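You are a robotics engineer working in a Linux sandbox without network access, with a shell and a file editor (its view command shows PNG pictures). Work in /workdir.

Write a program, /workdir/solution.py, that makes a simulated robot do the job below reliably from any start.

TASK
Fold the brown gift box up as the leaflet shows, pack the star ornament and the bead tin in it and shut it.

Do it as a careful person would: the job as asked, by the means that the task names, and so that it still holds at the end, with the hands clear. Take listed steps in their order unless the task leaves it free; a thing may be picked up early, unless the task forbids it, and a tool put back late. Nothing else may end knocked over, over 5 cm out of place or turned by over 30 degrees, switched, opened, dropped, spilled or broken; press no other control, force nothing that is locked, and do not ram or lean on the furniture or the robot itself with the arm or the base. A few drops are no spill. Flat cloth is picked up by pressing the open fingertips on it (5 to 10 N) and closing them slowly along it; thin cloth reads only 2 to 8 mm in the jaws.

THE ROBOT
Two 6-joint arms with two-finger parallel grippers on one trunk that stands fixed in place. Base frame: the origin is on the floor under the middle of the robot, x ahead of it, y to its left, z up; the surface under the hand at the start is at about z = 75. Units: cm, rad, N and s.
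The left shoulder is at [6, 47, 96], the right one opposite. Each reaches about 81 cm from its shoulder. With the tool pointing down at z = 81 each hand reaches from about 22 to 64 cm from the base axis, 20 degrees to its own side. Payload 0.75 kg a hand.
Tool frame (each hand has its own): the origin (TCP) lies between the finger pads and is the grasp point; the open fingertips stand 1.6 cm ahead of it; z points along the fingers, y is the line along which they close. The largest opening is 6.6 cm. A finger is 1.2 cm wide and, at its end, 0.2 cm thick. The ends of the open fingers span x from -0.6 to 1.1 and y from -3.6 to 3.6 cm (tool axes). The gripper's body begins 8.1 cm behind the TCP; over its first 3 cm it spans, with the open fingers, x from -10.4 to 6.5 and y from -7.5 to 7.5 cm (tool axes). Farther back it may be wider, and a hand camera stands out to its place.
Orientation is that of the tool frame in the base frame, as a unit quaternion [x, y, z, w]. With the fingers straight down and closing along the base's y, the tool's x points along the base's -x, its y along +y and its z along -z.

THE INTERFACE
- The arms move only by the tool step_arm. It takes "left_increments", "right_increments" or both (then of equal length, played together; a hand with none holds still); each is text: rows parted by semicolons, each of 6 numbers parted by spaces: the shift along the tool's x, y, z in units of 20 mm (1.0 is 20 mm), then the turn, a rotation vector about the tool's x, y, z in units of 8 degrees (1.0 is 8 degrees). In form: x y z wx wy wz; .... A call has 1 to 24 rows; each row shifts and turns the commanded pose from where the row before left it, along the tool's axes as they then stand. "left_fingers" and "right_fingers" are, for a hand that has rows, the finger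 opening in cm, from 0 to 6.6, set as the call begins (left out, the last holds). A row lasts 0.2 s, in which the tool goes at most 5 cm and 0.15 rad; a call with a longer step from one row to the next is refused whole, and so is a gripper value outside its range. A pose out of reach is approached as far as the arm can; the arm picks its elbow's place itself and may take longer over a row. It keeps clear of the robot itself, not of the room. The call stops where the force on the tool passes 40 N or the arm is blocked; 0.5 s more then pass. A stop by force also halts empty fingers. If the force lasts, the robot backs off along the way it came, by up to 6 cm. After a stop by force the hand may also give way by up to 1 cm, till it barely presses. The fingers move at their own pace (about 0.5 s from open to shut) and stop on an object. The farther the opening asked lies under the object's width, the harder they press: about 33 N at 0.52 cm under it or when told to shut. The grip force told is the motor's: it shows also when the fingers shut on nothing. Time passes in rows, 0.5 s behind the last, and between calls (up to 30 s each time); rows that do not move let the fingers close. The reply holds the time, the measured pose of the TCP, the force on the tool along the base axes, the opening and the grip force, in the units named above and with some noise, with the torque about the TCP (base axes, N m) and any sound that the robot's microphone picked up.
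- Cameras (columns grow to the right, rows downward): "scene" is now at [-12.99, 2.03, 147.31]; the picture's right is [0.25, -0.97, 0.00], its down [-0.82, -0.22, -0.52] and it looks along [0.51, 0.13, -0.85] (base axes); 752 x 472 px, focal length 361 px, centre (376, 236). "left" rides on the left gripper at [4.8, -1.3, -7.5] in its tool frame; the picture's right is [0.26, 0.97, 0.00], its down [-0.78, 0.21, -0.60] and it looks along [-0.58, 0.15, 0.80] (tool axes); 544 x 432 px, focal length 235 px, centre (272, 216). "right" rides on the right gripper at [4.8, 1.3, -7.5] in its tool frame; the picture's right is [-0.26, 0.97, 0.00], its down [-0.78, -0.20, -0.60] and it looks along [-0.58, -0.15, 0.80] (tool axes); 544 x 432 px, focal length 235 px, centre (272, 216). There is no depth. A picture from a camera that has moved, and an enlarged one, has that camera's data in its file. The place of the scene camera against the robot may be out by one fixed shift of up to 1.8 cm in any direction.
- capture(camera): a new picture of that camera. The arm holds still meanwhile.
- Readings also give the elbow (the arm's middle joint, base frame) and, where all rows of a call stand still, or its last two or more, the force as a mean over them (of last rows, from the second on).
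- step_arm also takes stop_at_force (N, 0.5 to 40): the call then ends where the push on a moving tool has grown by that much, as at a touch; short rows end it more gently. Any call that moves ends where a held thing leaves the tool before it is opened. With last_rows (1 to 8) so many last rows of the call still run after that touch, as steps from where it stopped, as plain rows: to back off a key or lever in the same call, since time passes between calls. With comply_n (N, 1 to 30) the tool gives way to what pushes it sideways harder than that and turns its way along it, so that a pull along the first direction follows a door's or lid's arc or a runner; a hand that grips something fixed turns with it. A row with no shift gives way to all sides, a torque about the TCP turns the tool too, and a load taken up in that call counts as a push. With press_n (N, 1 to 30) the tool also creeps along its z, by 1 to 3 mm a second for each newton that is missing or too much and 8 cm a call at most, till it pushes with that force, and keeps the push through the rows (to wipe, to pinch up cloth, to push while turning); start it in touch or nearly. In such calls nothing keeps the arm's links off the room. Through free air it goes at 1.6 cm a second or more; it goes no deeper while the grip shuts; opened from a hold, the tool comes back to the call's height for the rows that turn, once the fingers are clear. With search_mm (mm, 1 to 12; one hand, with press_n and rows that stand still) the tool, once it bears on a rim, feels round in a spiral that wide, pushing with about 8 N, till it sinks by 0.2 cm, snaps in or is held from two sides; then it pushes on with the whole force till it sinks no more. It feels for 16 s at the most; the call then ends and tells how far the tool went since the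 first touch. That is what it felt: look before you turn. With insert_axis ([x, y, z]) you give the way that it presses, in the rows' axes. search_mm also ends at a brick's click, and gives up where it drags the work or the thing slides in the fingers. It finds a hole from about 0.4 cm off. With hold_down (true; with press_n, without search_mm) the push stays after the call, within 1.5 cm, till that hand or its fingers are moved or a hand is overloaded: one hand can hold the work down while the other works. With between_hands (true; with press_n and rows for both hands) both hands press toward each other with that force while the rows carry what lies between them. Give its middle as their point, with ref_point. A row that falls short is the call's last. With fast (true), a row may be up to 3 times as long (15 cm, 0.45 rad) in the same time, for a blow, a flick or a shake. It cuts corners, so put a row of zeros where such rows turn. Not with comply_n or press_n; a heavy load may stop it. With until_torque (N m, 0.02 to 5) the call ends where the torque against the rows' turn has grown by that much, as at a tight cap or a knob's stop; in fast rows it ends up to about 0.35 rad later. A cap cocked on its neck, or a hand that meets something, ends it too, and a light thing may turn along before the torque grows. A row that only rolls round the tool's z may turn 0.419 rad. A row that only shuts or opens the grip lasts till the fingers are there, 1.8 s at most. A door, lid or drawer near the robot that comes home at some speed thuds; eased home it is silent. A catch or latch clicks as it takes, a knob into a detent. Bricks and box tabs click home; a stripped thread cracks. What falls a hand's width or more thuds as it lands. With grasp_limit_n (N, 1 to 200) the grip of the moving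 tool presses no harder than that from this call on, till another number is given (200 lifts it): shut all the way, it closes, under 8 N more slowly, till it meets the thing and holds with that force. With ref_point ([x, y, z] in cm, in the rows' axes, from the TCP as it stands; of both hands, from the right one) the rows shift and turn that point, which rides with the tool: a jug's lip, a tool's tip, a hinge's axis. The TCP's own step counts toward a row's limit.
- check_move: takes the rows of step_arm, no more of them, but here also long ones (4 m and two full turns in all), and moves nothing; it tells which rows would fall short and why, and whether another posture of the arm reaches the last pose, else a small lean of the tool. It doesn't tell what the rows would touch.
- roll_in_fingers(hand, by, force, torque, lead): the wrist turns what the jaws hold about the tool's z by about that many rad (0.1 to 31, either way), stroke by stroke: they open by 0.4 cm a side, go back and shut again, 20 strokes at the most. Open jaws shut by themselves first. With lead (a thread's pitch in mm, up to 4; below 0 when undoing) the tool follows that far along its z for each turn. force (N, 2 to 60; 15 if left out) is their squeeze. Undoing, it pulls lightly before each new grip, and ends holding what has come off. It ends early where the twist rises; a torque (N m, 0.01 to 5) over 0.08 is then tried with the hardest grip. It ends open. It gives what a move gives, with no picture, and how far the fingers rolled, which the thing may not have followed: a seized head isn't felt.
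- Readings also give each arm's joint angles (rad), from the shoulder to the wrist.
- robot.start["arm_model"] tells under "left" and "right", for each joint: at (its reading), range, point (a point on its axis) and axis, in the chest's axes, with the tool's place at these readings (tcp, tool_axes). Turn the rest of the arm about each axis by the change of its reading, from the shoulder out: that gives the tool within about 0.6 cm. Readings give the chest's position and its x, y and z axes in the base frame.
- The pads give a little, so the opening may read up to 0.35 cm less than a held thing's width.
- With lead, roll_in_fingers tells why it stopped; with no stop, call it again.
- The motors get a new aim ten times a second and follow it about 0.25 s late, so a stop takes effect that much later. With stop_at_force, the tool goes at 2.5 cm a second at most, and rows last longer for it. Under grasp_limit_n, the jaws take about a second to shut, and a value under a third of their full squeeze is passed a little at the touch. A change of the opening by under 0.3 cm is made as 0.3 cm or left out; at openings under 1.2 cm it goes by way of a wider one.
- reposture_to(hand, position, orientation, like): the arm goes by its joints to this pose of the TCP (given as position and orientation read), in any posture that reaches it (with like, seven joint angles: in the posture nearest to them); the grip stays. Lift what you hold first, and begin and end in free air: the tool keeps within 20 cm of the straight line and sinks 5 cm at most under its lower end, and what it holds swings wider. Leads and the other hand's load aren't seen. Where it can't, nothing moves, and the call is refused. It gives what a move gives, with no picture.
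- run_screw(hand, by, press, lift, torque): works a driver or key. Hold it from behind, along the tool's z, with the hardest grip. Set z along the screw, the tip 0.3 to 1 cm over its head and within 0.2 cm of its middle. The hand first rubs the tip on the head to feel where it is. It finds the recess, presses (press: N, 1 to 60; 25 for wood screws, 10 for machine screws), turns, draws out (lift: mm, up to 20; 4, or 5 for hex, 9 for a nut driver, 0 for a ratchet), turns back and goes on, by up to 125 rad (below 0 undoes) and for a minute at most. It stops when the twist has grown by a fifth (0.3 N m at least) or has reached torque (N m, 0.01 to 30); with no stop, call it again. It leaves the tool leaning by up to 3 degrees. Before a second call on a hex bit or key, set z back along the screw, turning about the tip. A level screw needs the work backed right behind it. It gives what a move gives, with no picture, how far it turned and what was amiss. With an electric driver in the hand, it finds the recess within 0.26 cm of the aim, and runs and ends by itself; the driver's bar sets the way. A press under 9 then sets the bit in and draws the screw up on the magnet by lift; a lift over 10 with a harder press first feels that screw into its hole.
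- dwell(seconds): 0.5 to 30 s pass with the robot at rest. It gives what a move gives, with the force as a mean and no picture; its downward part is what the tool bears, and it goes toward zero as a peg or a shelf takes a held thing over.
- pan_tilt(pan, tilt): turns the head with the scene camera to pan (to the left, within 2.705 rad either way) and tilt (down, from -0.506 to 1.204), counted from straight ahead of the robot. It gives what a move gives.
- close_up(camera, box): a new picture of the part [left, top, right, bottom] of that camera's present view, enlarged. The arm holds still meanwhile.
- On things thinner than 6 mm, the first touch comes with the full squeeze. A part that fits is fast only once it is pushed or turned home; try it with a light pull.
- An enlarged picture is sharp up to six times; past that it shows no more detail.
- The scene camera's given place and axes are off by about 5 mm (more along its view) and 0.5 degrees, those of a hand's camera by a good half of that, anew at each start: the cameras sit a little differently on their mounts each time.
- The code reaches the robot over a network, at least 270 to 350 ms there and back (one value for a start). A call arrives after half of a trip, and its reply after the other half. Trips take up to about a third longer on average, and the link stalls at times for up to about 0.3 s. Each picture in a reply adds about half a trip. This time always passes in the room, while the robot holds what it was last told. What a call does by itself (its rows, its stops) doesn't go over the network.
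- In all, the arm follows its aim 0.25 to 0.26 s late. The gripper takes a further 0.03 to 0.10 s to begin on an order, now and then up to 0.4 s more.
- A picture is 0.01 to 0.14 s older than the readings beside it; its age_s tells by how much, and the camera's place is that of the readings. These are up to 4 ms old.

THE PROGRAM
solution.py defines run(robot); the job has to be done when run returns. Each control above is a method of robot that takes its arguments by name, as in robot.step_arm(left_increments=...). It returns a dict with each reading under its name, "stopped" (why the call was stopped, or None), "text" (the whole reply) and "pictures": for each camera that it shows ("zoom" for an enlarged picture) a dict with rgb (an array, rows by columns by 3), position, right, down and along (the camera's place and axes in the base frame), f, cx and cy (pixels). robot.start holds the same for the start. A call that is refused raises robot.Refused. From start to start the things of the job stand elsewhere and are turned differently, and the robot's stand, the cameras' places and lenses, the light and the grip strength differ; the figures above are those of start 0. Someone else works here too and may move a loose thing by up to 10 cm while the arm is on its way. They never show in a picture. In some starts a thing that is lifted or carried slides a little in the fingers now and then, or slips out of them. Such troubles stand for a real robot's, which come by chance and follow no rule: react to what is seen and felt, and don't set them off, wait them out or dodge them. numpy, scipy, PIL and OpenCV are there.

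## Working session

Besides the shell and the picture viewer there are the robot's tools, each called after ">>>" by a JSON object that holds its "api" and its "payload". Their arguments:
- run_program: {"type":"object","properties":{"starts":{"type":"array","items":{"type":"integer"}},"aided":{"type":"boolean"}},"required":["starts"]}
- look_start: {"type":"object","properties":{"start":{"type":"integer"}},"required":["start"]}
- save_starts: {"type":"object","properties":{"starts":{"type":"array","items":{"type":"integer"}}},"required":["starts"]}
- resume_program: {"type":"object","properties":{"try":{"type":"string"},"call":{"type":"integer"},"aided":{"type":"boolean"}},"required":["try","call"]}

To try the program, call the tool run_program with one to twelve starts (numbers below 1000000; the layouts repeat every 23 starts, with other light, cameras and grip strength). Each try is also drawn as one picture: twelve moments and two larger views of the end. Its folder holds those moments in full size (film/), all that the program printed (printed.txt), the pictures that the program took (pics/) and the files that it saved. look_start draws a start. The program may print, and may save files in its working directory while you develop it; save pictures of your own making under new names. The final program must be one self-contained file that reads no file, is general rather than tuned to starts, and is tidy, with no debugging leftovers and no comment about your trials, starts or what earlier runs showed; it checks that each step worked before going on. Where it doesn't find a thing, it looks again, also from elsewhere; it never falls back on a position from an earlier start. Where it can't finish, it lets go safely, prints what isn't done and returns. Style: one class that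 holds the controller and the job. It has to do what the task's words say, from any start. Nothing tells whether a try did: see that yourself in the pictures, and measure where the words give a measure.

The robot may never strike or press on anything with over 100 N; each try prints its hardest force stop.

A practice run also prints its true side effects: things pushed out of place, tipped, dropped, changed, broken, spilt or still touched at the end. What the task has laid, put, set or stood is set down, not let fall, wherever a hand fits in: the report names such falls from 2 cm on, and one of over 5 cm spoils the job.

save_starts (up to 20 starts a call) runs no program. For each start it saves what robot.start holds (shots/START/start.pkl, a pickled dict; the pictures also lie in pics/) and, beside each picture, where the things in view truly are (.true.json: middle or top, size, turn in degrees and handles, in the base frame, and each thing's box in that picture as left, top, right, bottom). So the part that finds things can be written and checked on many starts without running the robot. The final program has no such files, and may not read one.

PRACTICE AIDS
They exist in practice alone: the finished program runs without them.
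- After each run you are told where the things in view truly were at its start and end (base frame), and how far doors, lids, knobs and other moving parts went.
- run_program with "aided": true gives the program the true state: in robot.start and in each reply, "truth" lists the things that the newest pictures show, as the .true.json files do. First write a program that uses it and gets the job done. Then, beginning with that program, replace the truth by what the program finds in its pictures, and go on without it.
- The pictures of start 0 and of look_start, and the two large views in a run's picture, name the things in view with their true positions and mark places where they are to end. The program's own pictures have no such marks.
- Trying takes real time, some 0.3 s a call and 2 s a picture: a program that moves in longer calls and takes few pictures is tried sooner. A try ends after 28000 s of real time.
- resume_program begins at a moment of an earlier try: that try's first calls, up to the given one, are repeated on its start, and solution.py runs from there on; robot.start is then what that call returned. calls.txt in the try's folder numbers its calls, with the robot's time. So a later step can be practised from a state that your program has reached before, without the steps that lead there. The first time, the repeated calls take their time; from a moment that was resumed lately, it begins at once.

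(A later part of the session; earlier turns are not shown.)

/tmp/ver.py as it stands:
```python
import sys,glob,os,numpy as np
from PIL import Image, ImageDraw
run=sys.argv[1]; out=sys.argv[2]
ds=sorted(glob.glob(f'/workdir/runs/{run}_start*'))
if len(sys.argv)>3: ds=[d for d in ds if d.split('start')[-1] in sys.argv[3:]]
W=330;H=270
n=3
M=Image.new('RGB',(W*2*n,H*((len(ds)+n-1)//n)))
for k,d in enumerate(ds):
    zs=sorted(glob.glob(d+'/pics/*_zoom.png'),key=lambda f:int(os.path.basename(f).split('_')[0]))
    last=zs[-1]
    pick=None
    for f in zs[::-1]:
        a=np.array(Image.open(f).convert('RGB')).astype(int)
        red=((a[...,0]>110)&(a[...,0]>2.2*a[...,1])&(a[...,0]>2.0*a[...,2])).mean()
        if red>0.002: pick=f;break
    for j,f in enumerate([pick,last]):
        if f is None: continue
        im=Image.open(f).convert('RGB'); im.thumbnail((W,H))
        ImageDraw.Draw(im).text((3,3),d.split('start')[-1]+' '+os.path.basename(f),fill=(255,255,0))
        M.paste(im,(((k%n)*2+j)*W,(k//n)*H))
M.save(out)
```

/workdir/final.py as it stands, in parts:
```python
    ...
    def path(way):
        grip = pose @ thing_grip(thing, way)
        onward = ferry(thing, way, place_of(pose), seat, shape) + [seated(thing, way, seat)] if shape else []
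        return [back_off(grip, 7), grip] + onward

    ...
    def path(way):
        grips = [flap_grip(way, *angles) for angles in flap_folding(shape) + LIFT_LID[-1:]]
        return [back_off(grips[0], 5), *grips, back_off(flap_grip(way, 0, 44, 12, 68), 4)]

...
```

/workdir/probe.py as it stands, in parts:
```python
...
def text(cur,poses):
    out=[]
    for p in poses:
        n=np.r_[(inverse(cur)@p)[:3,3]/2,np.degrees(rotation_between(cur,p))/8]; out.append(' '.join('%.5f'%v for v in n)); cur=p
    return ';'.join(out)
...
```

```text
truly, at the end (base frame, cm): brown gift box middle [39.3, 7.1, 75.1], turned -173.0 degrees; brown gift box inside top [39.3, 6.9, 75.3], turned -173.0 degrees; folded yellow t-shirt middle [40.0, 46.5, 78.1], turned -89.0 degrees; paint dabber middle [39.0, -34.5, 78.9], turned 90.0 degrees; folded red t-shirt middle [41.0, 47.0, 76.0], turned -91.0 degrees; ornament board middle [40.0, 29.6, 75.3], turned -85.0 degrees; orange beaker middle [49.0, -36.0, 77.3], turned 90.0 degrees; brown gift box wall top middle [38.3, 14.9, 80.2], turned to 90.9 degrees (shut 90.0, open 0.0); brown gift box front wall middle [38.3, 15.2, 77.7], turned to 89.4 degrees (shut 90.0, open 0.0); brown gift box inner wall middle [38.4, 14.5, 77.7], turned to 88.3 degrees (shut 90.0, open 0.0); brown gift box lid flap middle [38.4, 14.1, 78.1], turned to 87.0 degrees (shut 90.0, open 0.0)
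truly, parts that move: brown gift box right back ear turns from 90 (shut) to 0 (open) degrees: 0 at the start, -3.3 to 146.7 on the way, 89.4 at the end; brown gift box right side turns from 90 (shut) to 0 (open) degrees: -0 at the start, -0 to 136.9 on the way, 89.8 at the end; brown gift box back wall turns from 90 (shut) to 0 (open) degrees: -0 at the start, -3.6 to 90.5 on the way, 87.5 at the end; brown gift box right lid wing turns from 90 (shut) to 0 (open) degrees: 0 at the start, 0 to 153.9 on the way, 89.9 at the end; brown gift box right front ear turns from 90 (shut) to 0 (open) degrees: -0 at the start, -3.2 to 148.5 on the way, 89.6 at the end; brown gift box lid turns from 90 (shut) to 0 (open) degrees: 0 at the start, -0.8 to 92.8 on the way, 92.7 at the end; brown gift box front wall turns from 90 (shut) to 0 (open) degrees: -0 at the start, -2 to 90.6 on the way, 89.4 at the end; brown gift box left back ear turns from 90 (shut) to 0 (open) degrees: 0 at the start, -0.6 to 147.1 on the way, 89.4 at the end
The box is folded, packed and shut.

start 305: the program ran to its end; ended at 1794 s after 855 calls; force stops 0; side effects: none; picture: runs/118_start305/film.png
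truly, at the start (base frame, cm): brown gift box middle [48.7, -2.9, 75.1], turned -167.0 degrees; star ornament middle [44.7, 24.5, 76.4], turned -78.0 degrees; brown gift box inside top [48.7, -3.1, 75.3], turned -167.0 degrees; bead tin middle [54.0, 24.9, 76.4], turned -88.0 degrees; brown gift box right side middle [38.7, -5.2, 75.1], turned to -0.0 degrees (shut 90.0, open 0.0); brown gift box right front ear middle [36.3, 5.3, 75.1], turned to -0.0 degrees (shut 90.0, open 0.0); brown gift box right back ear middle [41.2, -15.6, 75.1], turned to 0.0 degrees (shut 90.0, open 0.0); brown gift box inner wall middle [44.9, 13.1, 75.1], turned to 0.0 degrees (shut 90.0, open 0.0); brown gift box front wall middle [46.2, 7.6, 75.1], turned to -0.0 degrees (shut 90.0, open 0.0); brown gift box wall top middle [45.6, 10.4, 75.1], turned to -0.0 degrees (shut 90.0, open 0.0); brown gift box back wall middle [51.1, -13.3, 75.1], turned to -0.0 degrees (shut 90.0, open 0.0); ornament board middle [49.5, 24.8, 75.3], turned -88.0 degrees; brown gift box right lid wing middle [44.6, -25.7, 75.1], turned to 0.0 degrees (shut 90.0, open 0.0); folded yellow t-shirt middle [45.0, 41.5, 78.1], turned -89.0 degrees; brown gift box left front ear middle [56.2, 9.9, 75.1], turned to -0.0 degrees (shut 90.0, open 0.0); brown gift box left side middle [58.6, -0.6, 75.1], turned to -0.0 degrees (shut 90.0, open 0.0)
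truly, at the end (base frame, cm): brown gift box middle [40.1, 5.9, 75.1], turned -180.0 degrees; brown gift box inside top [40.1, 5.7, 75.3], turned -180.0 degrees; paint dabber middle [44.0, -39.5, 78.9], turned 90.0 degrees; folded yellow t-shirt middle [45.0, 41.5, 78.1], turned -89.0 degrees; folded red t-shirt middle [46.0, 42.0, 76.0], turned -91.0 degrees; orange beaker middle [54.0, -41.0, 77.3], turned 90.0 degrees; brown gift box wall top middle [40.0, 13.7, 80.3], turned to 89.4 degrees (shut 90.0, open 0.0); ornament board middle [49.5, 24.8, 75.3], turned -88.0 degrees; brown gift box front wall middle [40.0, 14.1, 77.7], turned to 89.4 degrees (shut 90.0, open 0.0); brown gift box inner wall middle [40.0, 13.3, 77.7], turned to 89.8 degrees (shut 90.0, open 0.0); brown gift box lid flap middle [40.0, 12.9, 77.9], turned to 86.5 degrees (shut 90.0, open 0.0)
truly, parts that move: brown gift box right side turns from 90 (shut) to 0 (open) degrees: -0 at the start, -0 to 139.6 on the way, 89.4 at the end; brown gift box right front ear turns from 90 (shut) to 0 (open) degrees: -0 at the start, -6.7 to 148.1 on the way, 89.6 at the end; brown gift box right back ear turns from 90 (shut) to 0 (open) degrees: 0 at the start, -6.9 to 147.3 on the way, 89.5 at the end; brown gift box inner wall turns from 90 (shut) to 0 (open) degrees: 0 at the start, 0 to 138.6 on the way, 89.8 at the end; brown gift box front wall turns from 90 (shut) to 0 (open) degrees: -0 at the start, -2.4 to 90.6 on the way, 89.4 at the end; brown gift box wall top turns from 90 (shut) to 0 (open) degrees: -0 at the start, -0 to 90.9 on the way, 89.4 at the end; brown gift box back wall turns from 90 (shut) to 0 (open) degrees: -0 at the start, -0.6 to 90.5 on the way, 87.6 at the end;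 brown gift box right lid wing turns from 90 (shut) to 0 (open) degrees: 0 at the start, 0 to 153.6 on the way, 90 at the end
Trying to fold the right side up: the right arm cannot reach that far.
The box is folded, packed and shut.

start 306: the program ran to its end; ended at 2497 s after 1146 calls; force stops 0; side effects: none; picture: runs/118_start306/film.png
truly, at the start (base frame, cm): brown gift box middle [46.9, 4.2, 75.1], turned 146.0 degrees; star ornament middle [32.1, 28.1, 76.4], turned -81.0 degrees; brown gift box inside top [46.8, 4.1, 75.3], turned 146.0 degrees; bead tin middle [41.4, 28.0, 76.4], turned -91.0 degrees; folded yellow t-shirt middle [40.0, 46.5, 78.1], turned -89.0 degrees; brown gift box right back ear middle [32.4, 1.1, 75.1], turned to 0.0 degrees (shut 90.0, open 0.0); brown gift box right lid wing middle [27.4, -8.2, 75.1], turned to 0.0 degrees (shut 90.0, open 0.0); folded red t-shirt middle [41.0, 46.9, 76.0], turned -91.0 degrees; brown gift box back wall middle [40.9, -4.7, 75.1], turned to -0.0 degrees (shut 90.0, open 0.0); brown gift box lid middle [35.1, -13.1, 75.1], turned to 0.0 degrees (shut 90.0, open 0.0); ornament board middle [36.9, 28.0, 75.3], turned -91.0 degrees; brown gift box right side middle [38.4, 9.9, 75.1], turned to -0.0 degrees (shut 90.0, open 0.0); brown gift box lid flap middle [29.7, -21.2, 75.1], turned to 0.0 degrees (shut 90.0, open 0.0); brown gift box right front ear middle [44.5, 18.8, 75.1], turned to -0.0 degrees (shut 90.0, open 0.0); brown gift box left lid wing middle [42.5, -18.5, 75.1], turned to 0.0 degrees (shut 90.0, open 0.0); brown gift box left back ear middle [49.3, -10.3, 75.1], turned to 0.0 degrees (shut 90.0, open 0.0)
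truly, at the end (base frame, cm): brown gift box middle [41.4, 8.0, 75.1], turned -172.0 degrees; brown gift box inside top [41.4, 7.8, 75.3], turned -172.0 degrees; folded yellow t-shirt middle [40.0, 46.5, 78.1], turned -89.0 degrees; paint dabber middle [39.0, -34.5, 78.9], turned 90.0 degrees; folded red t-shirt middle [41.0, 46.9, 76.0], turned -91.0 degrees; ornament board middle [36.9, 28.1, 75.3], turned -91.0 degrees; orange beaker middle [49.0, -36.0, 77.3], turned 90.0 degrees; brown gift box wall top middle [40.2, 15.7, 80.3], turned to 89.9 degrees (shut 90.0, open 0.0); brown gift box front wall middle [40.2, 16.1, 77.7], turned to 89.4 degrees (shut 90.0, open 0.0); brown gift box inner wall middle [40.3, 15.4, 77.7], turned to 89.3 degrees (shut 90.0, open 0.0); brown gift box lid flap middle [40.4, 14.9, 78.2], turned to 87.2 degrees (shut 90.0, open 0.0); brown gift box right side middle [33.8, 6.9, 77.7], turned to 89.6 degrees (shut 90.0, open 0.0); brown gift box right lid wing middle [34.3, 6.6, 78.3], turned to 89.7 degrees (shut 90.0, open 0.0); brown gift box lid middle [41.5, 7.3, 80.3], turned to 92.4 degrees (shut 90.0, open 0.0)
truly, parts that move: brown gift box right back ear turns from 90 (shut) to 0 (open) degrees: 0 at the start, -6.7 to 148 on the way, 89.4 at the end; brown gift box right lid wing turns from 90 (shut) to 0 (open) degrees: 0 at the start, 0 to 152.8 on the way, 89.7 at the end; brown gift box back wall turns from 90 (shut) to 0 (open) degrees: -0 at the start, -1.5 to 90.5 on the way, 87.5 at the end; brown gift box lid turns from 90 (shut) to 0 (open) degrees: 0 at the start, -0.8 to 92.5 on the way, 92.4 at the end; brown gift box right side turns from 90 (shut) to 0 (open) degrees: -0 at the start, -0 to 139.4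 on the way, 89.6 at the end; brown gift box lid flap turns from 90 (shut) to 0 (open) degrees: 0 at the start, -29.8 to 116.3 on the way, 87.2 at the end; brown gift box right front ear turns from 90 (shut) to 0 (open) degrees: -0 at the start, -6.7 to 147.9 on the way, 89.6 at the end; brown gift box left lid wing turns from 90 (shut) to 0 (open) degrees: 0 at the start, 0 to 154.3 on the way, 90.3 at the end
Trying to fold the left side up: the left jaws hold 0.7 cm.
The box is folded, packed and shut.

start 307: the program ran to its end; ended at 1455 s after 670 calls; force stops 0; side effects: none; picture: runs/118_start307/film.png
truly, at the start (base frame, cm): brown gift box middle [48.7, -3.2, 75.1], turned 179.0 degrees; star ornament middle [36.1, 23.2, 76.4], turned -79.0 degrees; brown gift box inside top [48.7, -3.3, 75.3], turned 179.0 degrees; bead tin middle [45.3, 23.5, 76.4], turned -89.0 degrees; brown gift box right side middle [38.5, -3.0, 75.1], turned to -0.0 degrees (shut 90.0, open 0.0); ornament board middle [40.9, 23.3, 75.3], turned -89.0 degrees; brown gift box right back ear middle [38.2, -13.6, 75.1], turned to 0.0 degrees (shut 90.0, open 0.0); brown gift box right front ear middle [38.7, 7.8, 75.1], turned to -0.0 degrees (shut 90.0, open 0.0); brown gift box inner wall middle [49.0, 13.3, 75.1], turned to 0.0 degrees (shut 90.0, open 0.0); brown gift box wall top middle [49.0, 10.4, 75.1], turned to -0.0 degrees (shut 90.0, open 0.0); folded yellow t-shirt middle [40.0, 41.5, 78.1], turned -89.0 degrees; brown gift box back wall middle [48.4, -13.9, 75.1], turned to -0.0 degrees (shut 90.0, open 0.0); brown gift box right lid wing middle [39.0, -24.2, 75.1], turned to 0.0 degrees (shut 90.0, open 0.0); brown gift box front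 wall middle [48.9, 7.6, 75.1], turned to -0.0 degrees (shut 90.0, open 0.0); folded red t-shirt middle [41.0, 41.9, 76.0], turned -91.0 degrees; brown gift box lid middle [48.2, -24.1, 75.1], turned to 0.0 degrees (shut 90.0, open 0.0)
truly, at the end (base frame, cm): brown gift box middle [35.8, 3.5, 75.1], turned -180.0 degrees; brown gift box inside top [35.8, 3.3, 75.3], turned -180.0 degrees; folded yellow t-shirt middle [40.0, 41.5, 78.1], turned -89.0 degrees; paint dabber middle [39.0, -39.5, 78.9], turned 90.0 degrees; folded red t-shirt middle [41.0, 41.9, 76.0], turned -91.0 degrees; orange beaker middle [49.0, -41.0, 77.3], turned 90.0 degrees; ornament board middle [40.8, 23.4, 75.3], turned -89.0 degrees; brown gift box wall top middle [35.8, 11.3, 80.3], turned to 89.3 degrees (shut 90.0, open 0.0); brown gift box front wall middle [35.8, 11.6, 77.7], turned to 89.4 degrees (shut 90.0, open 0.0); brown gift box inner wall middle [35.8, 10.9, 77.7], turned to 89.9 degrees (shut 90.0, open 0.0); brown gift box lid flap middle [35.8, 10.5, 78.1], turned to 86.9 degrees (shut 90.0, open 0.0)
truly, parts that move: brown gift box right side turns from 90 (shut) to 0 (open) degrees: -0 at the start, -0 to 137.8 on the way, 90.1 at the end; brown gift box right back ear turns from 90 (shut) to 0 (open) degrees: 0 at the start, -4.5 to 148.1 on the way, 89.5 at the end; brown gift box right front ear turns from 90 (shut) to 0 (open) degrees: -0 at the start, -4.4 to 147.4 on the way, 89.6 at the end; brown gift box inner wall turns from 90 (shut) to 0 (open) degrees: 0 at the start, 0 to 137.1 on the way, 89.9 at the end; brown gift box wall top turns from 90 (shut) to 0 (open) degrees: -0 at the start, -0.1 to 92 on the way, 89.3 at the end; brown gift box back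 wall turns from 90 (shut) to 0 (open) degrees: -0 at the start, -1.3 to 90.5 on the way, 87.5 at the end; brown gift box right lid wing turns from 90 (shut) to 0 (open) degrees: 0 at the start, 0 to 152.3 on the way, 89.4 at the end; brown gift box front wall turns from 90 (shut) to 0 (open) degrees: -0 at the start, -0.7 to 90.7 on the way, 89.4 at the end
The box is folded, packed and shut.

start 308: the program ran to its end; ended at 1497 s after 679 calls; force stops 0; side effects: none; picture: runs/118_start308/film.png
truly, at the start (base frame, cm): brown gift box middle [42.7, -0.6, 75.1], turned 159.0 degrees; star ornament middle [37.4, 25.1, 76.4], turned -83.0 degrees; brown gift box inside top [42.7, -0.7, 75.3], turned 159.0 degrees; bead tin middle [46.7, 24.7, 76.4], turned -93.0 degrees; brown gift box right back ear middle [29.4, -6.8, 75.1], turned to 0.0 degrees (shut 90.0, open 0.0); brown gift box back wall middle [38.8, -10.6, 75.1], turned to -0.0 degrees (shut 90.0, open 0.0); brown gift box right side middle [33.2, 3.2, 75.1], turned to -0.0 degrees (shut 90.0, open 0.0); brown gift box right lid wing middle [26.5, -17.0, 75.1], turned to 0.0 degrees (shut 90.0, open 0.0); brown gift box lid middle [35.1, -20.1, 75.1], turned to 0.0 degrees (shut 90.0, open 0.0); brown gift box left back ear middle [48.3, -14.2, 75.1], turned to 0.0 degrees (shut 90.0, open 0.0); brown gift box left side middle [52.3, -4.3, 75.1], turned to -0.0 degrees (shut 90.0, open 0.0); brown gift box right front ear middle [37.2, 13.2, 75.1], turned to -0.0 degrees (shut 90.0, open 0.0); brown gift box front wall middle [46.7, 9.4, 75.1], turned to -0.0 degrees (shut 90.0, open 0.0); folded yellow t-shirt middle [40.0, 41.5, 78.1], turned -89.0 degrees; brown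 gift box left lid wing middle [43.5, -23.7, 75.1], turned to 0.0 degrees (shut 90.0, open 0.0); brown gift box wall top middle [47.7, 12.1, 75.1], turned to -0.0 degrees (shut 90.0, open 0.0)
truly, at the end (base frame, cm): brown gift box middle [35.2, 2.7, 75.1], turned -171.0 degrees; brown gift box inside top [35.2, 2.6, 75.3], turned -171.0 degrees; paint dabber middle [39.0, -39.5, 78.9], turned 90.0 degrees; folded yellow t-shirt middle [40.0, 41.5, 78.1], turned -89.0 degrees; folded red t-shirt middle [41.0, 41.9, 76.0], turned -91.0 degrees; orange beaker middle [49.0, -41.0, 77.3], turned 90.0 degrees; ornament board middle [42.2, 24.9, 75.3], turned -93.0 degrees; brown gift box wall top middle [34.0, 10.5, 80.2], turned to 91.5 degrees (shut 90.0, open 0.0); brown gift box front wall middle [33.9, 10.8, 77.7], turned to 89.4 degrees (shut 90.0, open 0.0); brown gift box inner wall middle [34.0, 10.1, 77.7], turned to 87.7 degrees (shut 90.0, open 0.0); brown gift box lid flap middle [34.1, 9.7, 78.1], turned to 86.9 degrees (shut 90.0, open 0.0)
truly, parts that move: brown gift box right back ear turns from 90 (shut) to 0 (open) degrees: 0 at the start, -4.2 to 147.9 on the way, 89.5 at the end; brown gift box back wall turns from 90 (shut) to 0 (open) degrees: -0 at the start, -1.3 to 90.5 on the way, 87.5 at the end; brown gift box right side turns from 90 (shut) to 0 (open) degrees: -0 at the start, -0 to 137.6 on the way, 90.2 at the end; brown gift box right lid wing turns from 90 (shut) to 0 (open) degrees: 0 at the start, 0 to 151.3 on the way, 88.8 at the end; brown gift box lid turns from 90 (shut) to 0 (open) degrees: 0 at the start, -0.7 to 92.8 on the way, 92.8 at the end; brown gift box left back ear turns from 90 (shut) to 0 (open) degrees: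 0 at the start, -3.2 to 147.4 on the way, 89.4 at the end; brown gift box left side turns from 90 (shut) to 0 (open) degrees: -0 at the start, -0 to 136.9 on the way, 89.6 at the end; brown gift box right front ear turns from 90 (shut) to 0 (open) degrees: -0 at the start, -4 to 148.3 on the way, 89.6 at the end
The box is folded, packed and shut.

start 320: the program ran to its end; ended at 1538 s after 721 calls; force stops 0; side effects: none; picture: runs/118_start320/film.png
truly, at the start (base frame, cm): brown gift box middle [44.9, -3.4, 75.1], turned -162.0 degrees; star ornament middle [42.8, 23.0, 76.4], turned -79.0 degrees; brown gift box inside top [45.0, -3.6, 75.3], turned -162.0 degrees; bead tin middle [52.1, 23.2, 76.4], turned -89.0 degrees; brown gift box right side middle [35.2, -6.6, 75.1], turned to -0.0 degrees (shut 90.0, open 0.0); brown gift box right back ear middle [38.5, -16.7, 75.1], turned to 0.0 degrees (shut 90.0, open 0.0); brown gift box right front ear middle [31.9, 3.7, 75.1], turned to -0.0 degrees (shut 90.0, open 0.0); brown gift box back wall middle [48.2, -13.6, 75.1], turned to -0.0 degrees (shut 90.0, open 0.0); brown gift box front wall middle [41.6, 6.8, 75.1], turned to -0.0 degrees (shut 90.0, open 0.0); brown gift box wall top middle [40.7, 9.5, 75.1], turned to -0.0 degrees (shut 90.0, open 0.0); folded yellow t-shirt middle [40.0, 41.5, 78.1], turned -89.0 degrees; brown gift box inner wall middle [39.8, 12.2, 75.1], turned to 0.0 degrees (shut 90.0, open 0.0); brown gift box left side middle [54.6, -0.3, 75.1], turned to -0.0 degrees (shut 90.0, open 0.0); brown gift box right lid wing middle [42.7, -26.5, 75.1], turned to 0.0 degrees (shut 90.0, open 0.0); ornament board middle [47.6, 23.1, 75.3], turned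 -89.0 degrees; folded red t-shirt middle [41.0, 42.0, 76.0], turned -91.0 degrees
truly, at the end (base frame, cm): brown gift box middle [36.3, 3.0, 75.1], turned -179.0 degrees; brown gift box inside top [36.3, 2.9, 75.3], turned -179.0 degrees; folded yellow t-shirt middle [40.0, 41.5, 78.1], turned -89.0 degrees; paint dabber middle [39.0, -39.5, 78.9], turned 90.0 degrees; folded red t-shirt middle [41.0, 42.0, 76.0], turned -91.0 degrees; orange beaker middle [49.0, -41.0, 77.3], turned 90.0 degrees; brown gift box wall top middle [36.2, 10.9, 80.2], turned to 91.3 degrees (shut 90.0, open 0.0); ornament board middle [47.5, 23.2, 75.3], turned -89.0 degrees; brown gift box front wall middle [36.2, 11.2, 77.7], turned to 89.5 degrees (shut 90.0, open 0.0); brown gift box inner wall middle [36.2, 10.5, 77.7], turned to 88.2 degrees (shut 90.0, open 0.0); brown gift box lid flap middle [36.2, 10.1, 77.5], turned to 84.6 degrees (shut 90.0, open 0.0)
truly, parts that move: brown gift box right side turns from 90 (shut) to 0 (open) degrees: -0 at the start, -0 to 138.2 on the way, 90.8 at the end; brown gift box right back ear turns from 90 (shut) to 0 (open) degrees: 0 at the start, -5.1 to 147.8 on the way, 89.5 at the end; brown gift box right front ear turns from 90 (shut) to 0 (open) degrees: -0 at the start, -4.9 to 147.2 on the way, 89.6 at the end; brown gift box back wall turns from 90 (shut) to 0 (open) degrees: -0 at the start, -1.4 to 90.5 on the way, 87.7 at the end; brown gift box front wall turns from 90 (shut) to 0 (open) degrees: -0 at the start, -1.6 to 90.7 on the way, 89.5 at the end; brown gift box wall top turns from 90 (shut) to 0 (open) degrees: -0 at the start, -0.1 to 94 on the way, 91.3 at the end; brown gift box inner wall turns from 90 (shut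) to 0 (open) degrees: 0 at the start, 0 to 135.9 on the way, 88.2 at the end; brown gift box left side turns from 90 (shut) to 0 (open) degrees: -0 at the start, -0 to 136.5 on the way, 89.7 at the end
Trying to pack the bead tin: stopped in row 10 (left hand): the held thing left the tool; the commanded pose is now the measured one.
The box is folded, packed and shut.
```

```bash
cd /workdir; cmp solution.py old/final_118.py && echo same; python /tmp/ver.py 118 /tmp/v118.png; tail -n 3 runs/118_start*/printed.txt | grep -v '^$' | cut -c1-170
```

```text
same
==> runs/118_start298/printed.txt <==
Trying to fold the right side up: the box has moved.
The box is folded, packed and shut.
==> runs/118_start299/printed.txt <==
The box is folded, packed and shut.
==> runs/118_start300/printed.txt <==
The box is folded, packed and shut.
==> runs/118_start301/printed.txt <==
The box is folded, packed and shut.
==> runs/118_start302/printed.txt <==
The box is folded, packed and shut.
==> runs/118_start303/printed.txt <==
The box is folded, packed and shut.
==> runs/118_start304/printed.txt <==
The box is folded, packed and shut.
==> runs/118_start305/printed.txt <==
Trying to fold the right side up: the right arm cannot reach that far.
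The box is folded, packed and shut.
==> runs/118_start306/printed.txt <==
Trying to fold the left side up: the left jaws hold 0.7 cm.
The box is folded, packed and shut.
==> runs/118_start307/printed.txt <==
The box is folded, packed and shut.
==> runs/118_start308/printed.txt <==
The box is folded, packed and shut.
==> runs/118_start320/printed.txt <==
Trying to pack the bead tin: stopped in row 10 (left hand): the held thing left the tool; the commanded pose is now the measured one.
The box is folded, packed and shut.
```

View /tmp/v118.png

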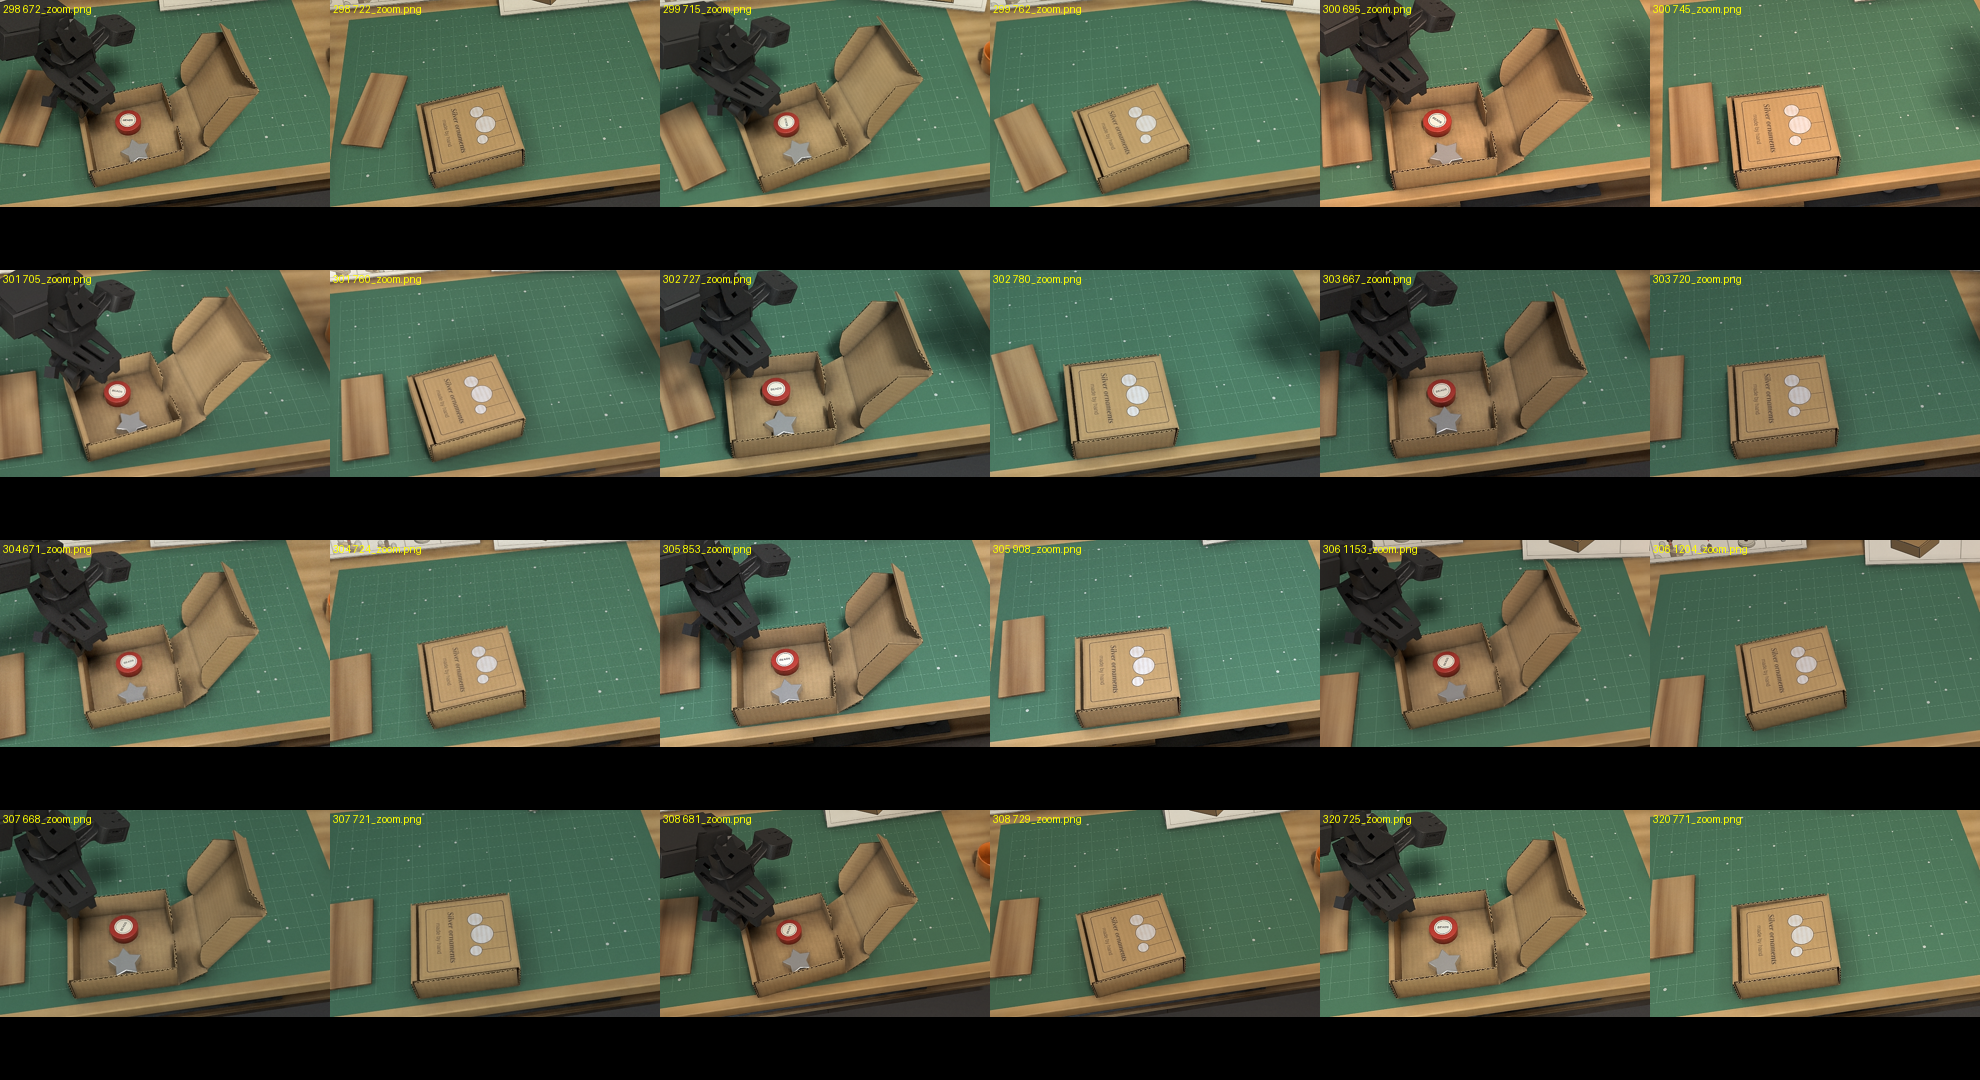

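```bash
cd /workdir; P=runs/118_start306/pics; python - <<'EOF'
import glob,os
from PIL import Image, ImageDraw
P='/workdir/runs/118_start306/pics'
zs=sorted(glob.glob(P+'/*_zoom.png'),key=lambda f:int(os.path.basename(f).split('_')[0]))
print(len(zs))
zs=zs[::2][:48]
W,H=240,150;n=8
M=Image.new('RGB',(W*n,H*((len(zs)+n-1)//n)))
for k,f in enumerate(zs):
    im=Image.open(f).convert('RGB'); im.thumbnail((W,H)); ImageDraw.Draw(im).text((3,3),os.path.basename(f)[:-9],fill=(255,255,0)); M.paste(im,((k%n)*W,(k//n)*H))
M.save('/tmp/a.png')
EOF
```

```text
121
```

View /tmp/a.png

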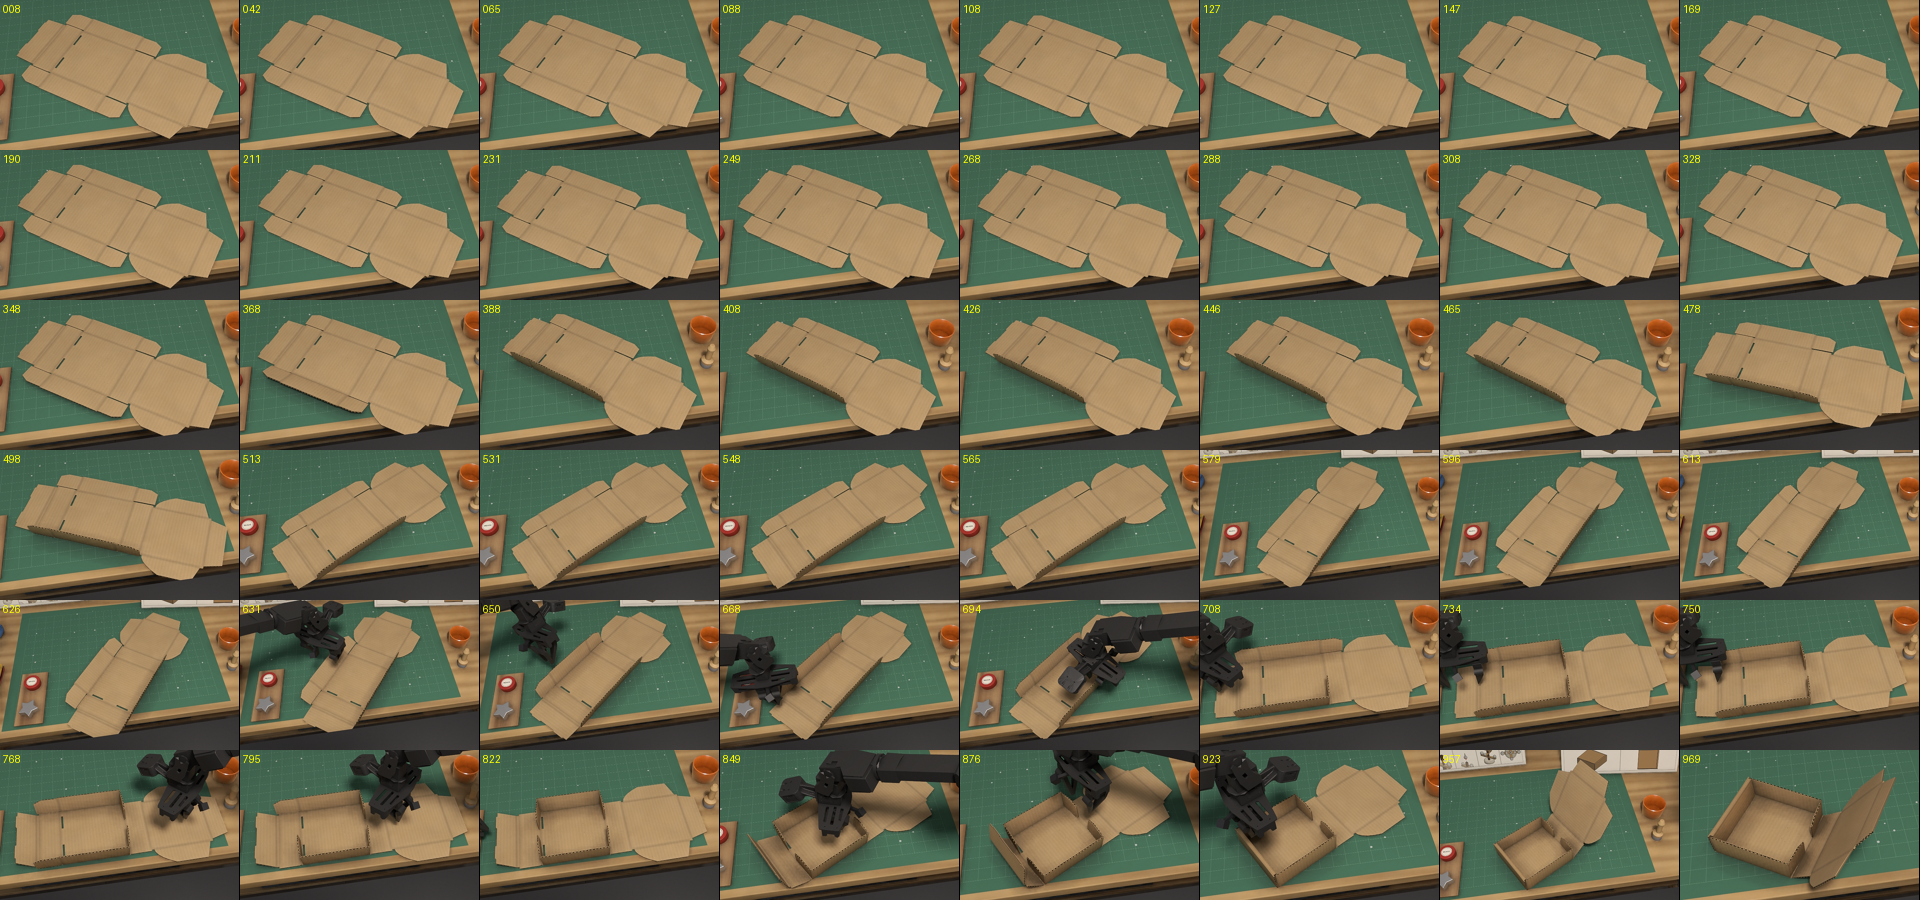

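>>> {"api": "run_program", "payload": {"starts": [309,310,313,314,315,316,317,318,319,329,334,358]}}

```text
start 309: the program ran to its end; ended at 1458 s after 642 calls; force stops 0; side effects: none; picture: runs/119_start309/film.png
truly, at the start (base frame, cm): brown gift box middle [46.0, -7.4, 75.1], turned -166.0 degrees; star ornament middle [45.4, 19.4, 76.4], turned -78.0 degrees; brown gift box inside top [46.1, -7.6, 75.3], turned -166.0 degrees; bead tin middle [54.7, 19.8, 76.4], turned -88.0 degrees; brown gift box inner wall middle [42.1, 8.6, 75.1], turned to 0.0 degrees (shut 90.0, open 0.0); brown gift box wall top middle [42.8, 5.8, 75.1], turned to -0.0 degrees (shut 90.0, open 0.0); brown gift box right front ear middle [33.6, 0.6, 75.1], turned to -0.0 degrees (shut 90.0, open 0.0); brown gift box front wall middle [43.5, 3.0, 75.1], turned to -0.0 degrees (shut 90.0, open 0.0); ornament board middle [50.2, 19.6, 75.3], turned -88.0 degrees; folded yellow t-shirt middle [40.0, 36.5, 78.1], turned -89.0 degrees; brown gift box right side middle [36.1, -9.9, 75.1], turned to -0.0 degrees (shut 90.0, open 0.0); folded red t-shirt middle [41.0, 36.9, 76.0], turned -91.0 degrees; brown gift box left front ear middle [53.4, 5.5, 75.1], turned to -0.0 degrees (shut 90.0, open 0.0); brown gift box right back ear middle [38.7, -20.2, 75.1], turned to 0.0 degrees (shut 90.0, open 0.0); brown gift box back wall middle [48.6, -17.8, 75.1], turned to -0.0 degrees (shut 90.0, open 0.0); brown gift box right lid wing middle [42.3, -30.2, 75.1], turned to 0.0 degrees (shut 90.0, open 0.0)
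truly, at the end (base frame, cm): brown gift box middle [39.3, -0.4, 75.1], turned -179.0 degrees; brown gift box inside top [39.3, -0.6, 75.3], turned -179.0 degrees; paint dabber middle [39.0, -44.5, 78.9], turned 90.0 degrees; folded yellow t-shirt middle [40.0, 36.5, 78.1], turned -89.0 degrees; folded red t-shirt middle [41.0, 36.9, 76.0], turned -91.0 degrees; orange beaker middle [49.0, -46.0, 77.3], turned 90.0 degrees; ornament board middle [50.1, 19.5, 75.3], turned -88.0 degrees; brown gift box wall top middle [39.2, 7.4, 80.2], turned to 91.0 degrees (shut 90.0, open 0.0)
truly, parts that move: brown gift box inner wall turns from 90 (shut) to 0 (open) degrees: 0 at the start, 0 to 137.5 on the way, 88.2 at the end; brown gift box wall top turns from 90 (shut) to 0 (open) degrees: -0 at the start, -0.1 to 93.7 on the way, 91 at the end; brown gift box right front ear turns from 90 (shut) to 0 (open) degrees: -0 at the start, -0.4 to 147.7 on the way, 89.6 at the end; brown gift box front wall turns from 90 (shut) to 0 (open) degrees: -0 at the start, -1.6 to 90.7 on the way, 89.4 at the end; brown gift box right side turns from 90 (shut) to 0 (open) degrees: -0 at the start, -0 to 133 on the way, 89.5 at the end; brown gift box left front ear turns from 90 (shut) to 0 (open) degrees: -0 at the start, -0.6 to 147.8 on the way, 89.6 at the end; brown gift box right back ear turns from 90 (shut) to 0 (open) degrees: 0 at the start, -0.1 to 146.9 on the way, 89.4 at the end; brown gift box back wall turns from 90 (shut) to 0 (open) degrees: -0 at the start, -2.5 to 90.5 on the way, 87.5 at the end
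The box is folded, packed and shut.

start 310: the program ran to its end; ended at 1632 s after 747 calls; force stops 0; side effects: none; picture: runs/119_start310/film.png
truly, at the start (base frame, cm): brown gift box middle [44.2, -23.8, 75.1], turned -158.0 degrees; star ornament middle [44.8, 4.0, 76.4], turned -87.0 degrees; brown gift box inside top [44.2, -23.9, 75.3], turned -158.0 degrees; bead tin middle [54.0, 2.8, 76.4], turned -97.0 degrees; brown gift box right side middle [34.7, -27.6, 75.1], turned to -0.0 degrees (shut 90.0, open 0.0); brown gift box right front ear middle [30.7, -17.7, 75.1], turned to -0.0 degrees (shut 90.0, open 0.0); brown gift box right back ear middle [38.8, -37.5, 75.1], turned to 0.0 degrees (shut 90.0, open 0.0); brown gift box front wall middle [40.1, -13.8, 75.1], turned to -0.0 degrees (shut 90.0, open 0.0); brown gift box back wall middle [48.2, -33.7, 75.1], turned to -0.0 degrees (shut 90.0, open 0.0); brown gift box wall top middle [39.0, -11.2, 75.1], turned to -0.0 degrees (shut 90.0, open 0.0); brown gift box inner wall middle [38.0, -8.5, 75.1], turned to 0.0 degrees (shut 90.0, open 0.0); brown gift box left side middle [53.6, -19.9, 75.1], turned to -0.0 degrees (shut 90.0, open 0.0); brown gift box left front ear middle [49.6, -10.0, 75.1], turned to -0.0 degrees (shut 90.0, open 0.0); brown gift box left back ear middle [57.7, -29.8, 75.1], turned to 0.0 degrees (shut 90.0, open 0.0); brown gift box right lid wing middle [43.7, -46.9, 75.1], turned to 0.0 degrees (shut 90.0, open 0.0); brown gift box lid middle [52.1, -43.2, 75.1], turned to 0.0 degrees (shut 90.0, open 0.0)
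truly, at the end (base frame, cm): brown gift box middle [34.3, -9.7, 75.1], turned 173.0 degrees; brown gift box inside top [34.3, -9.8, 75.3], turned 173.0 degrees; paint dabber middle [39.0, -59.5, 78.9], turned 90.0 degrees; folded yellow t-shirt middle [40.0, 21.5, 78.1], turned -89.0 degrees; brown gift box back wall middle [33.2, -17.9, 77.7], turned to 87.5 degrees (shut 90.0, open 0.0); brown gift box right back ear middle [28.5, -16.8, 77.7], turned to 89.4 degrees (shut 90.0, open 0.0); folded red t-shirt middle [41.0, 21.9, 76.0], turned -91.0 degrees; brown gift box lid middle [34.2, -10.4, 80.2], turned to 92.6 degrees (shut 90.0, open 0.0); orange beaker middle [49.0, -61.0, 77.3], turned 90.0 degrees; brown gift box right lid wing middle [27.2, -9.1, 78.3], turned to 91.3 degrees (shut 90.0, open 0.0); brown gift box right side middle [26.7, -8.7, 77.7], turned to 89.3 degrees (shut 90.0, open 0.0); brown gift box left lid wing middle [41.4, -11.0, 78.3], turned to 90.3 degrees (shut 90.0, open 0.0); brown gift box left side middle [41.9, -10.7, 77.7], turned to 89.3 degrees (shut 90.0, open 0.0)
truly, parts that move: brown gift box right side turns from 90 (shut) to 0 (open) degrees: -0 at the start, -0 to 133.1 on the way, 89.3 at the end; brown gift box right front ear turns from 90 (shut) to 0 (open) degrees: -0 at the start, -1.4 to 142.5 on the way, 89.6 at the end; brown gift box right back ear turns from 90 (shut) to 0 (open) degrees: 0 at the start, 0 to 148 on the way, 89.4 at the end; brown gift box front wall turns from 90 (shut) to 0 (open) degrees: -0 at the start, -1 to 90.6 on the way, 89.4 at the end; brown gift box back wall turns from 90 (shut) to 0 (open) degrees: -0 at the start, -1.6 to 90.5 on the way, 87.5 at the end; brown gift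 box wall top turns from 90 (shut) to 0 (open) degrees: -0 at the start, -0.1 to 91.3 on the way, 90.1 at the end; brown gift box inner wall turns from 90 (shut) to 0 (open) degrees: 0 at the start, -1.2 to 131 on the way, 89.1 at the end; brown gift box left side turns from 90 (shut) to 0 (open) degrees: -0 at the start, -0 to 135.9 on the way, 89.3 at the end
The box is folded, packed and shut.

start 313: the program ran to its end; ended at 1555 s after 717 calls; force stops 1, the hardest at 40 N; side effects: none; picture: runs/119_start313/film.png
truly, at the start (base frame, cm): brown gift box middle [42.9, -14.9, 75.1], turned -150.0 degrees; star ornament middle [43.5, 9.1, 76.4], turned -80.0 degrees; brown gift box inside top [43.0, -15.0, 75.3], turned -150.0 degrees; bead tin middle [52.7, 9.3, 76.4], turned -90.0 degrees; brown gift box inner wall middle [34.8, -0.6, 75.1], turned to 0.0 degrees (shut 90.0, open 0.0); brown gift box wall top middle [36.2, -3.0, 75.1], turned to -0.0 degrees (shut 90.0, open 0.0); brown gift box right side middle [34.0, -19.9, 75.1], turned to -0.0 degrees (shut 90.0, open 0.0); ornament board middle [48.2, 9.2, 75.3], turned -90.0 degrees; folded yellow t-shirt middle [40.0, 26.5, 78.1], turned -89.0 degrees; brown gift box right front ear middle [28.7, -10.6, 75.1], turned to -0.0 degrees (shut 90.0, open 0.0); brown gift box front wall middle [37.6, -5.5, 75.1], turned to -0.0 degrees (shut 90.0, open 0.0); brown gift box left front ear middle [46.5, -0.5, 75.1], turned to -0.0 degrees (shut 90.0, open 0.0); folded red t-shirt middle [41.0, 26.9, 76.0], turned -91.0 degrees; brown gift box right back ear middle [39.3, -29.2, 75.1], turned to 0.0 degrees (shut 90.0, open 0.0); brown gift box back wall middle [48.2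, -24.2, 75.1], turned to -0.0 degrees (shut 90.0, open 0.0); brown gift box left side middle [51.8, -9.8, 75.1], turned to -0.0 degrees (shut 90.0, open 0.0)
truly, at the end (base frame, cm): brown gift box middle [37.6, -5.2, 75.1], turned 165.0 degrees; brown gift box inside top [37.6, -5.4, 75.3], turned 165.0 degrees; paint dabber middle [39.0, -54.5, 78.9], turned 90.0 degrees; folded yellow t-shirt middle [40.0, 26.5, 78.1], turned -89.0 degrees; folded red t-shirt middle [41.0, 26.9, 76.0], turned -91.0 degrees; orange beaker middle [49.0, -56.0, 77.3], turned 90.0 degrees; brown gift box back wall middle [35.5, -13.2, 77.7], turned to 87.5 degrees (shut 90.0, open 0.0); brown gift box right back ear middle [31.0, -11.5, 77.7], turned to 89.5 degrees (shut 90.0, open 0.0); brown gift box lid middle [37.4, -5.9, 80.2], turned to 92.5 degrees (shut 90.0, open 0.0)
truly, parts that move: brown gift box inner wall turns from 90 (shut) to 0 (open) degrees: 0 at the start, 0 to 132.1 on the way, 88.3 at the end; brown gift box wall top turns from 90 (shut) to 0 (open) degrees: -0 at the start, -0.1 to 94.1 on the way, 90.9 at the end; brown gift box right side turns from 90 (shut) to 0 (open) degrees: -0 at the start, -0 to 135.3 on the way, 90.6 at the end; brown gift box right front ear turns from 90 (shut) to 0 (open) degrees: -0 at the start, -3.1 to 142.9 on the way, 89.6 at the end; brown gift box front wall turns from 90 (shut) to 0 (open) degrees: -0 at the start, -1.3 to 90.6 on the way, 89.4 at the end; brown gift box left front ear turns from 90 (shut) to 0 (open) degrees: -0 at the start, -0.1 to 144.3 on the way, 89.6 at the end; brown gift box right back ear turns from 90 (shut) to 0 (open) degrees: 0 at the start, -1.3 to 147.8 on the way, 89.5 at the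 end; brown gift box back wall turns from 90 (shut) to 0 (open) degrees: -0 at the start, -2 to 90.5 on the way, 87.5 at the end
Trying to shut the lid: stopped in row 7 (left hand): the force on the tool passed its limit at 40 N (the readings are from after the stop); the commanded pose is now the measured one.
The box is folded, packed and shut.

start 314: the program ran to its end; ended at 1591 s after 739 calls; force stops 0; side effects: none; picture: runs/119_start314/film.png
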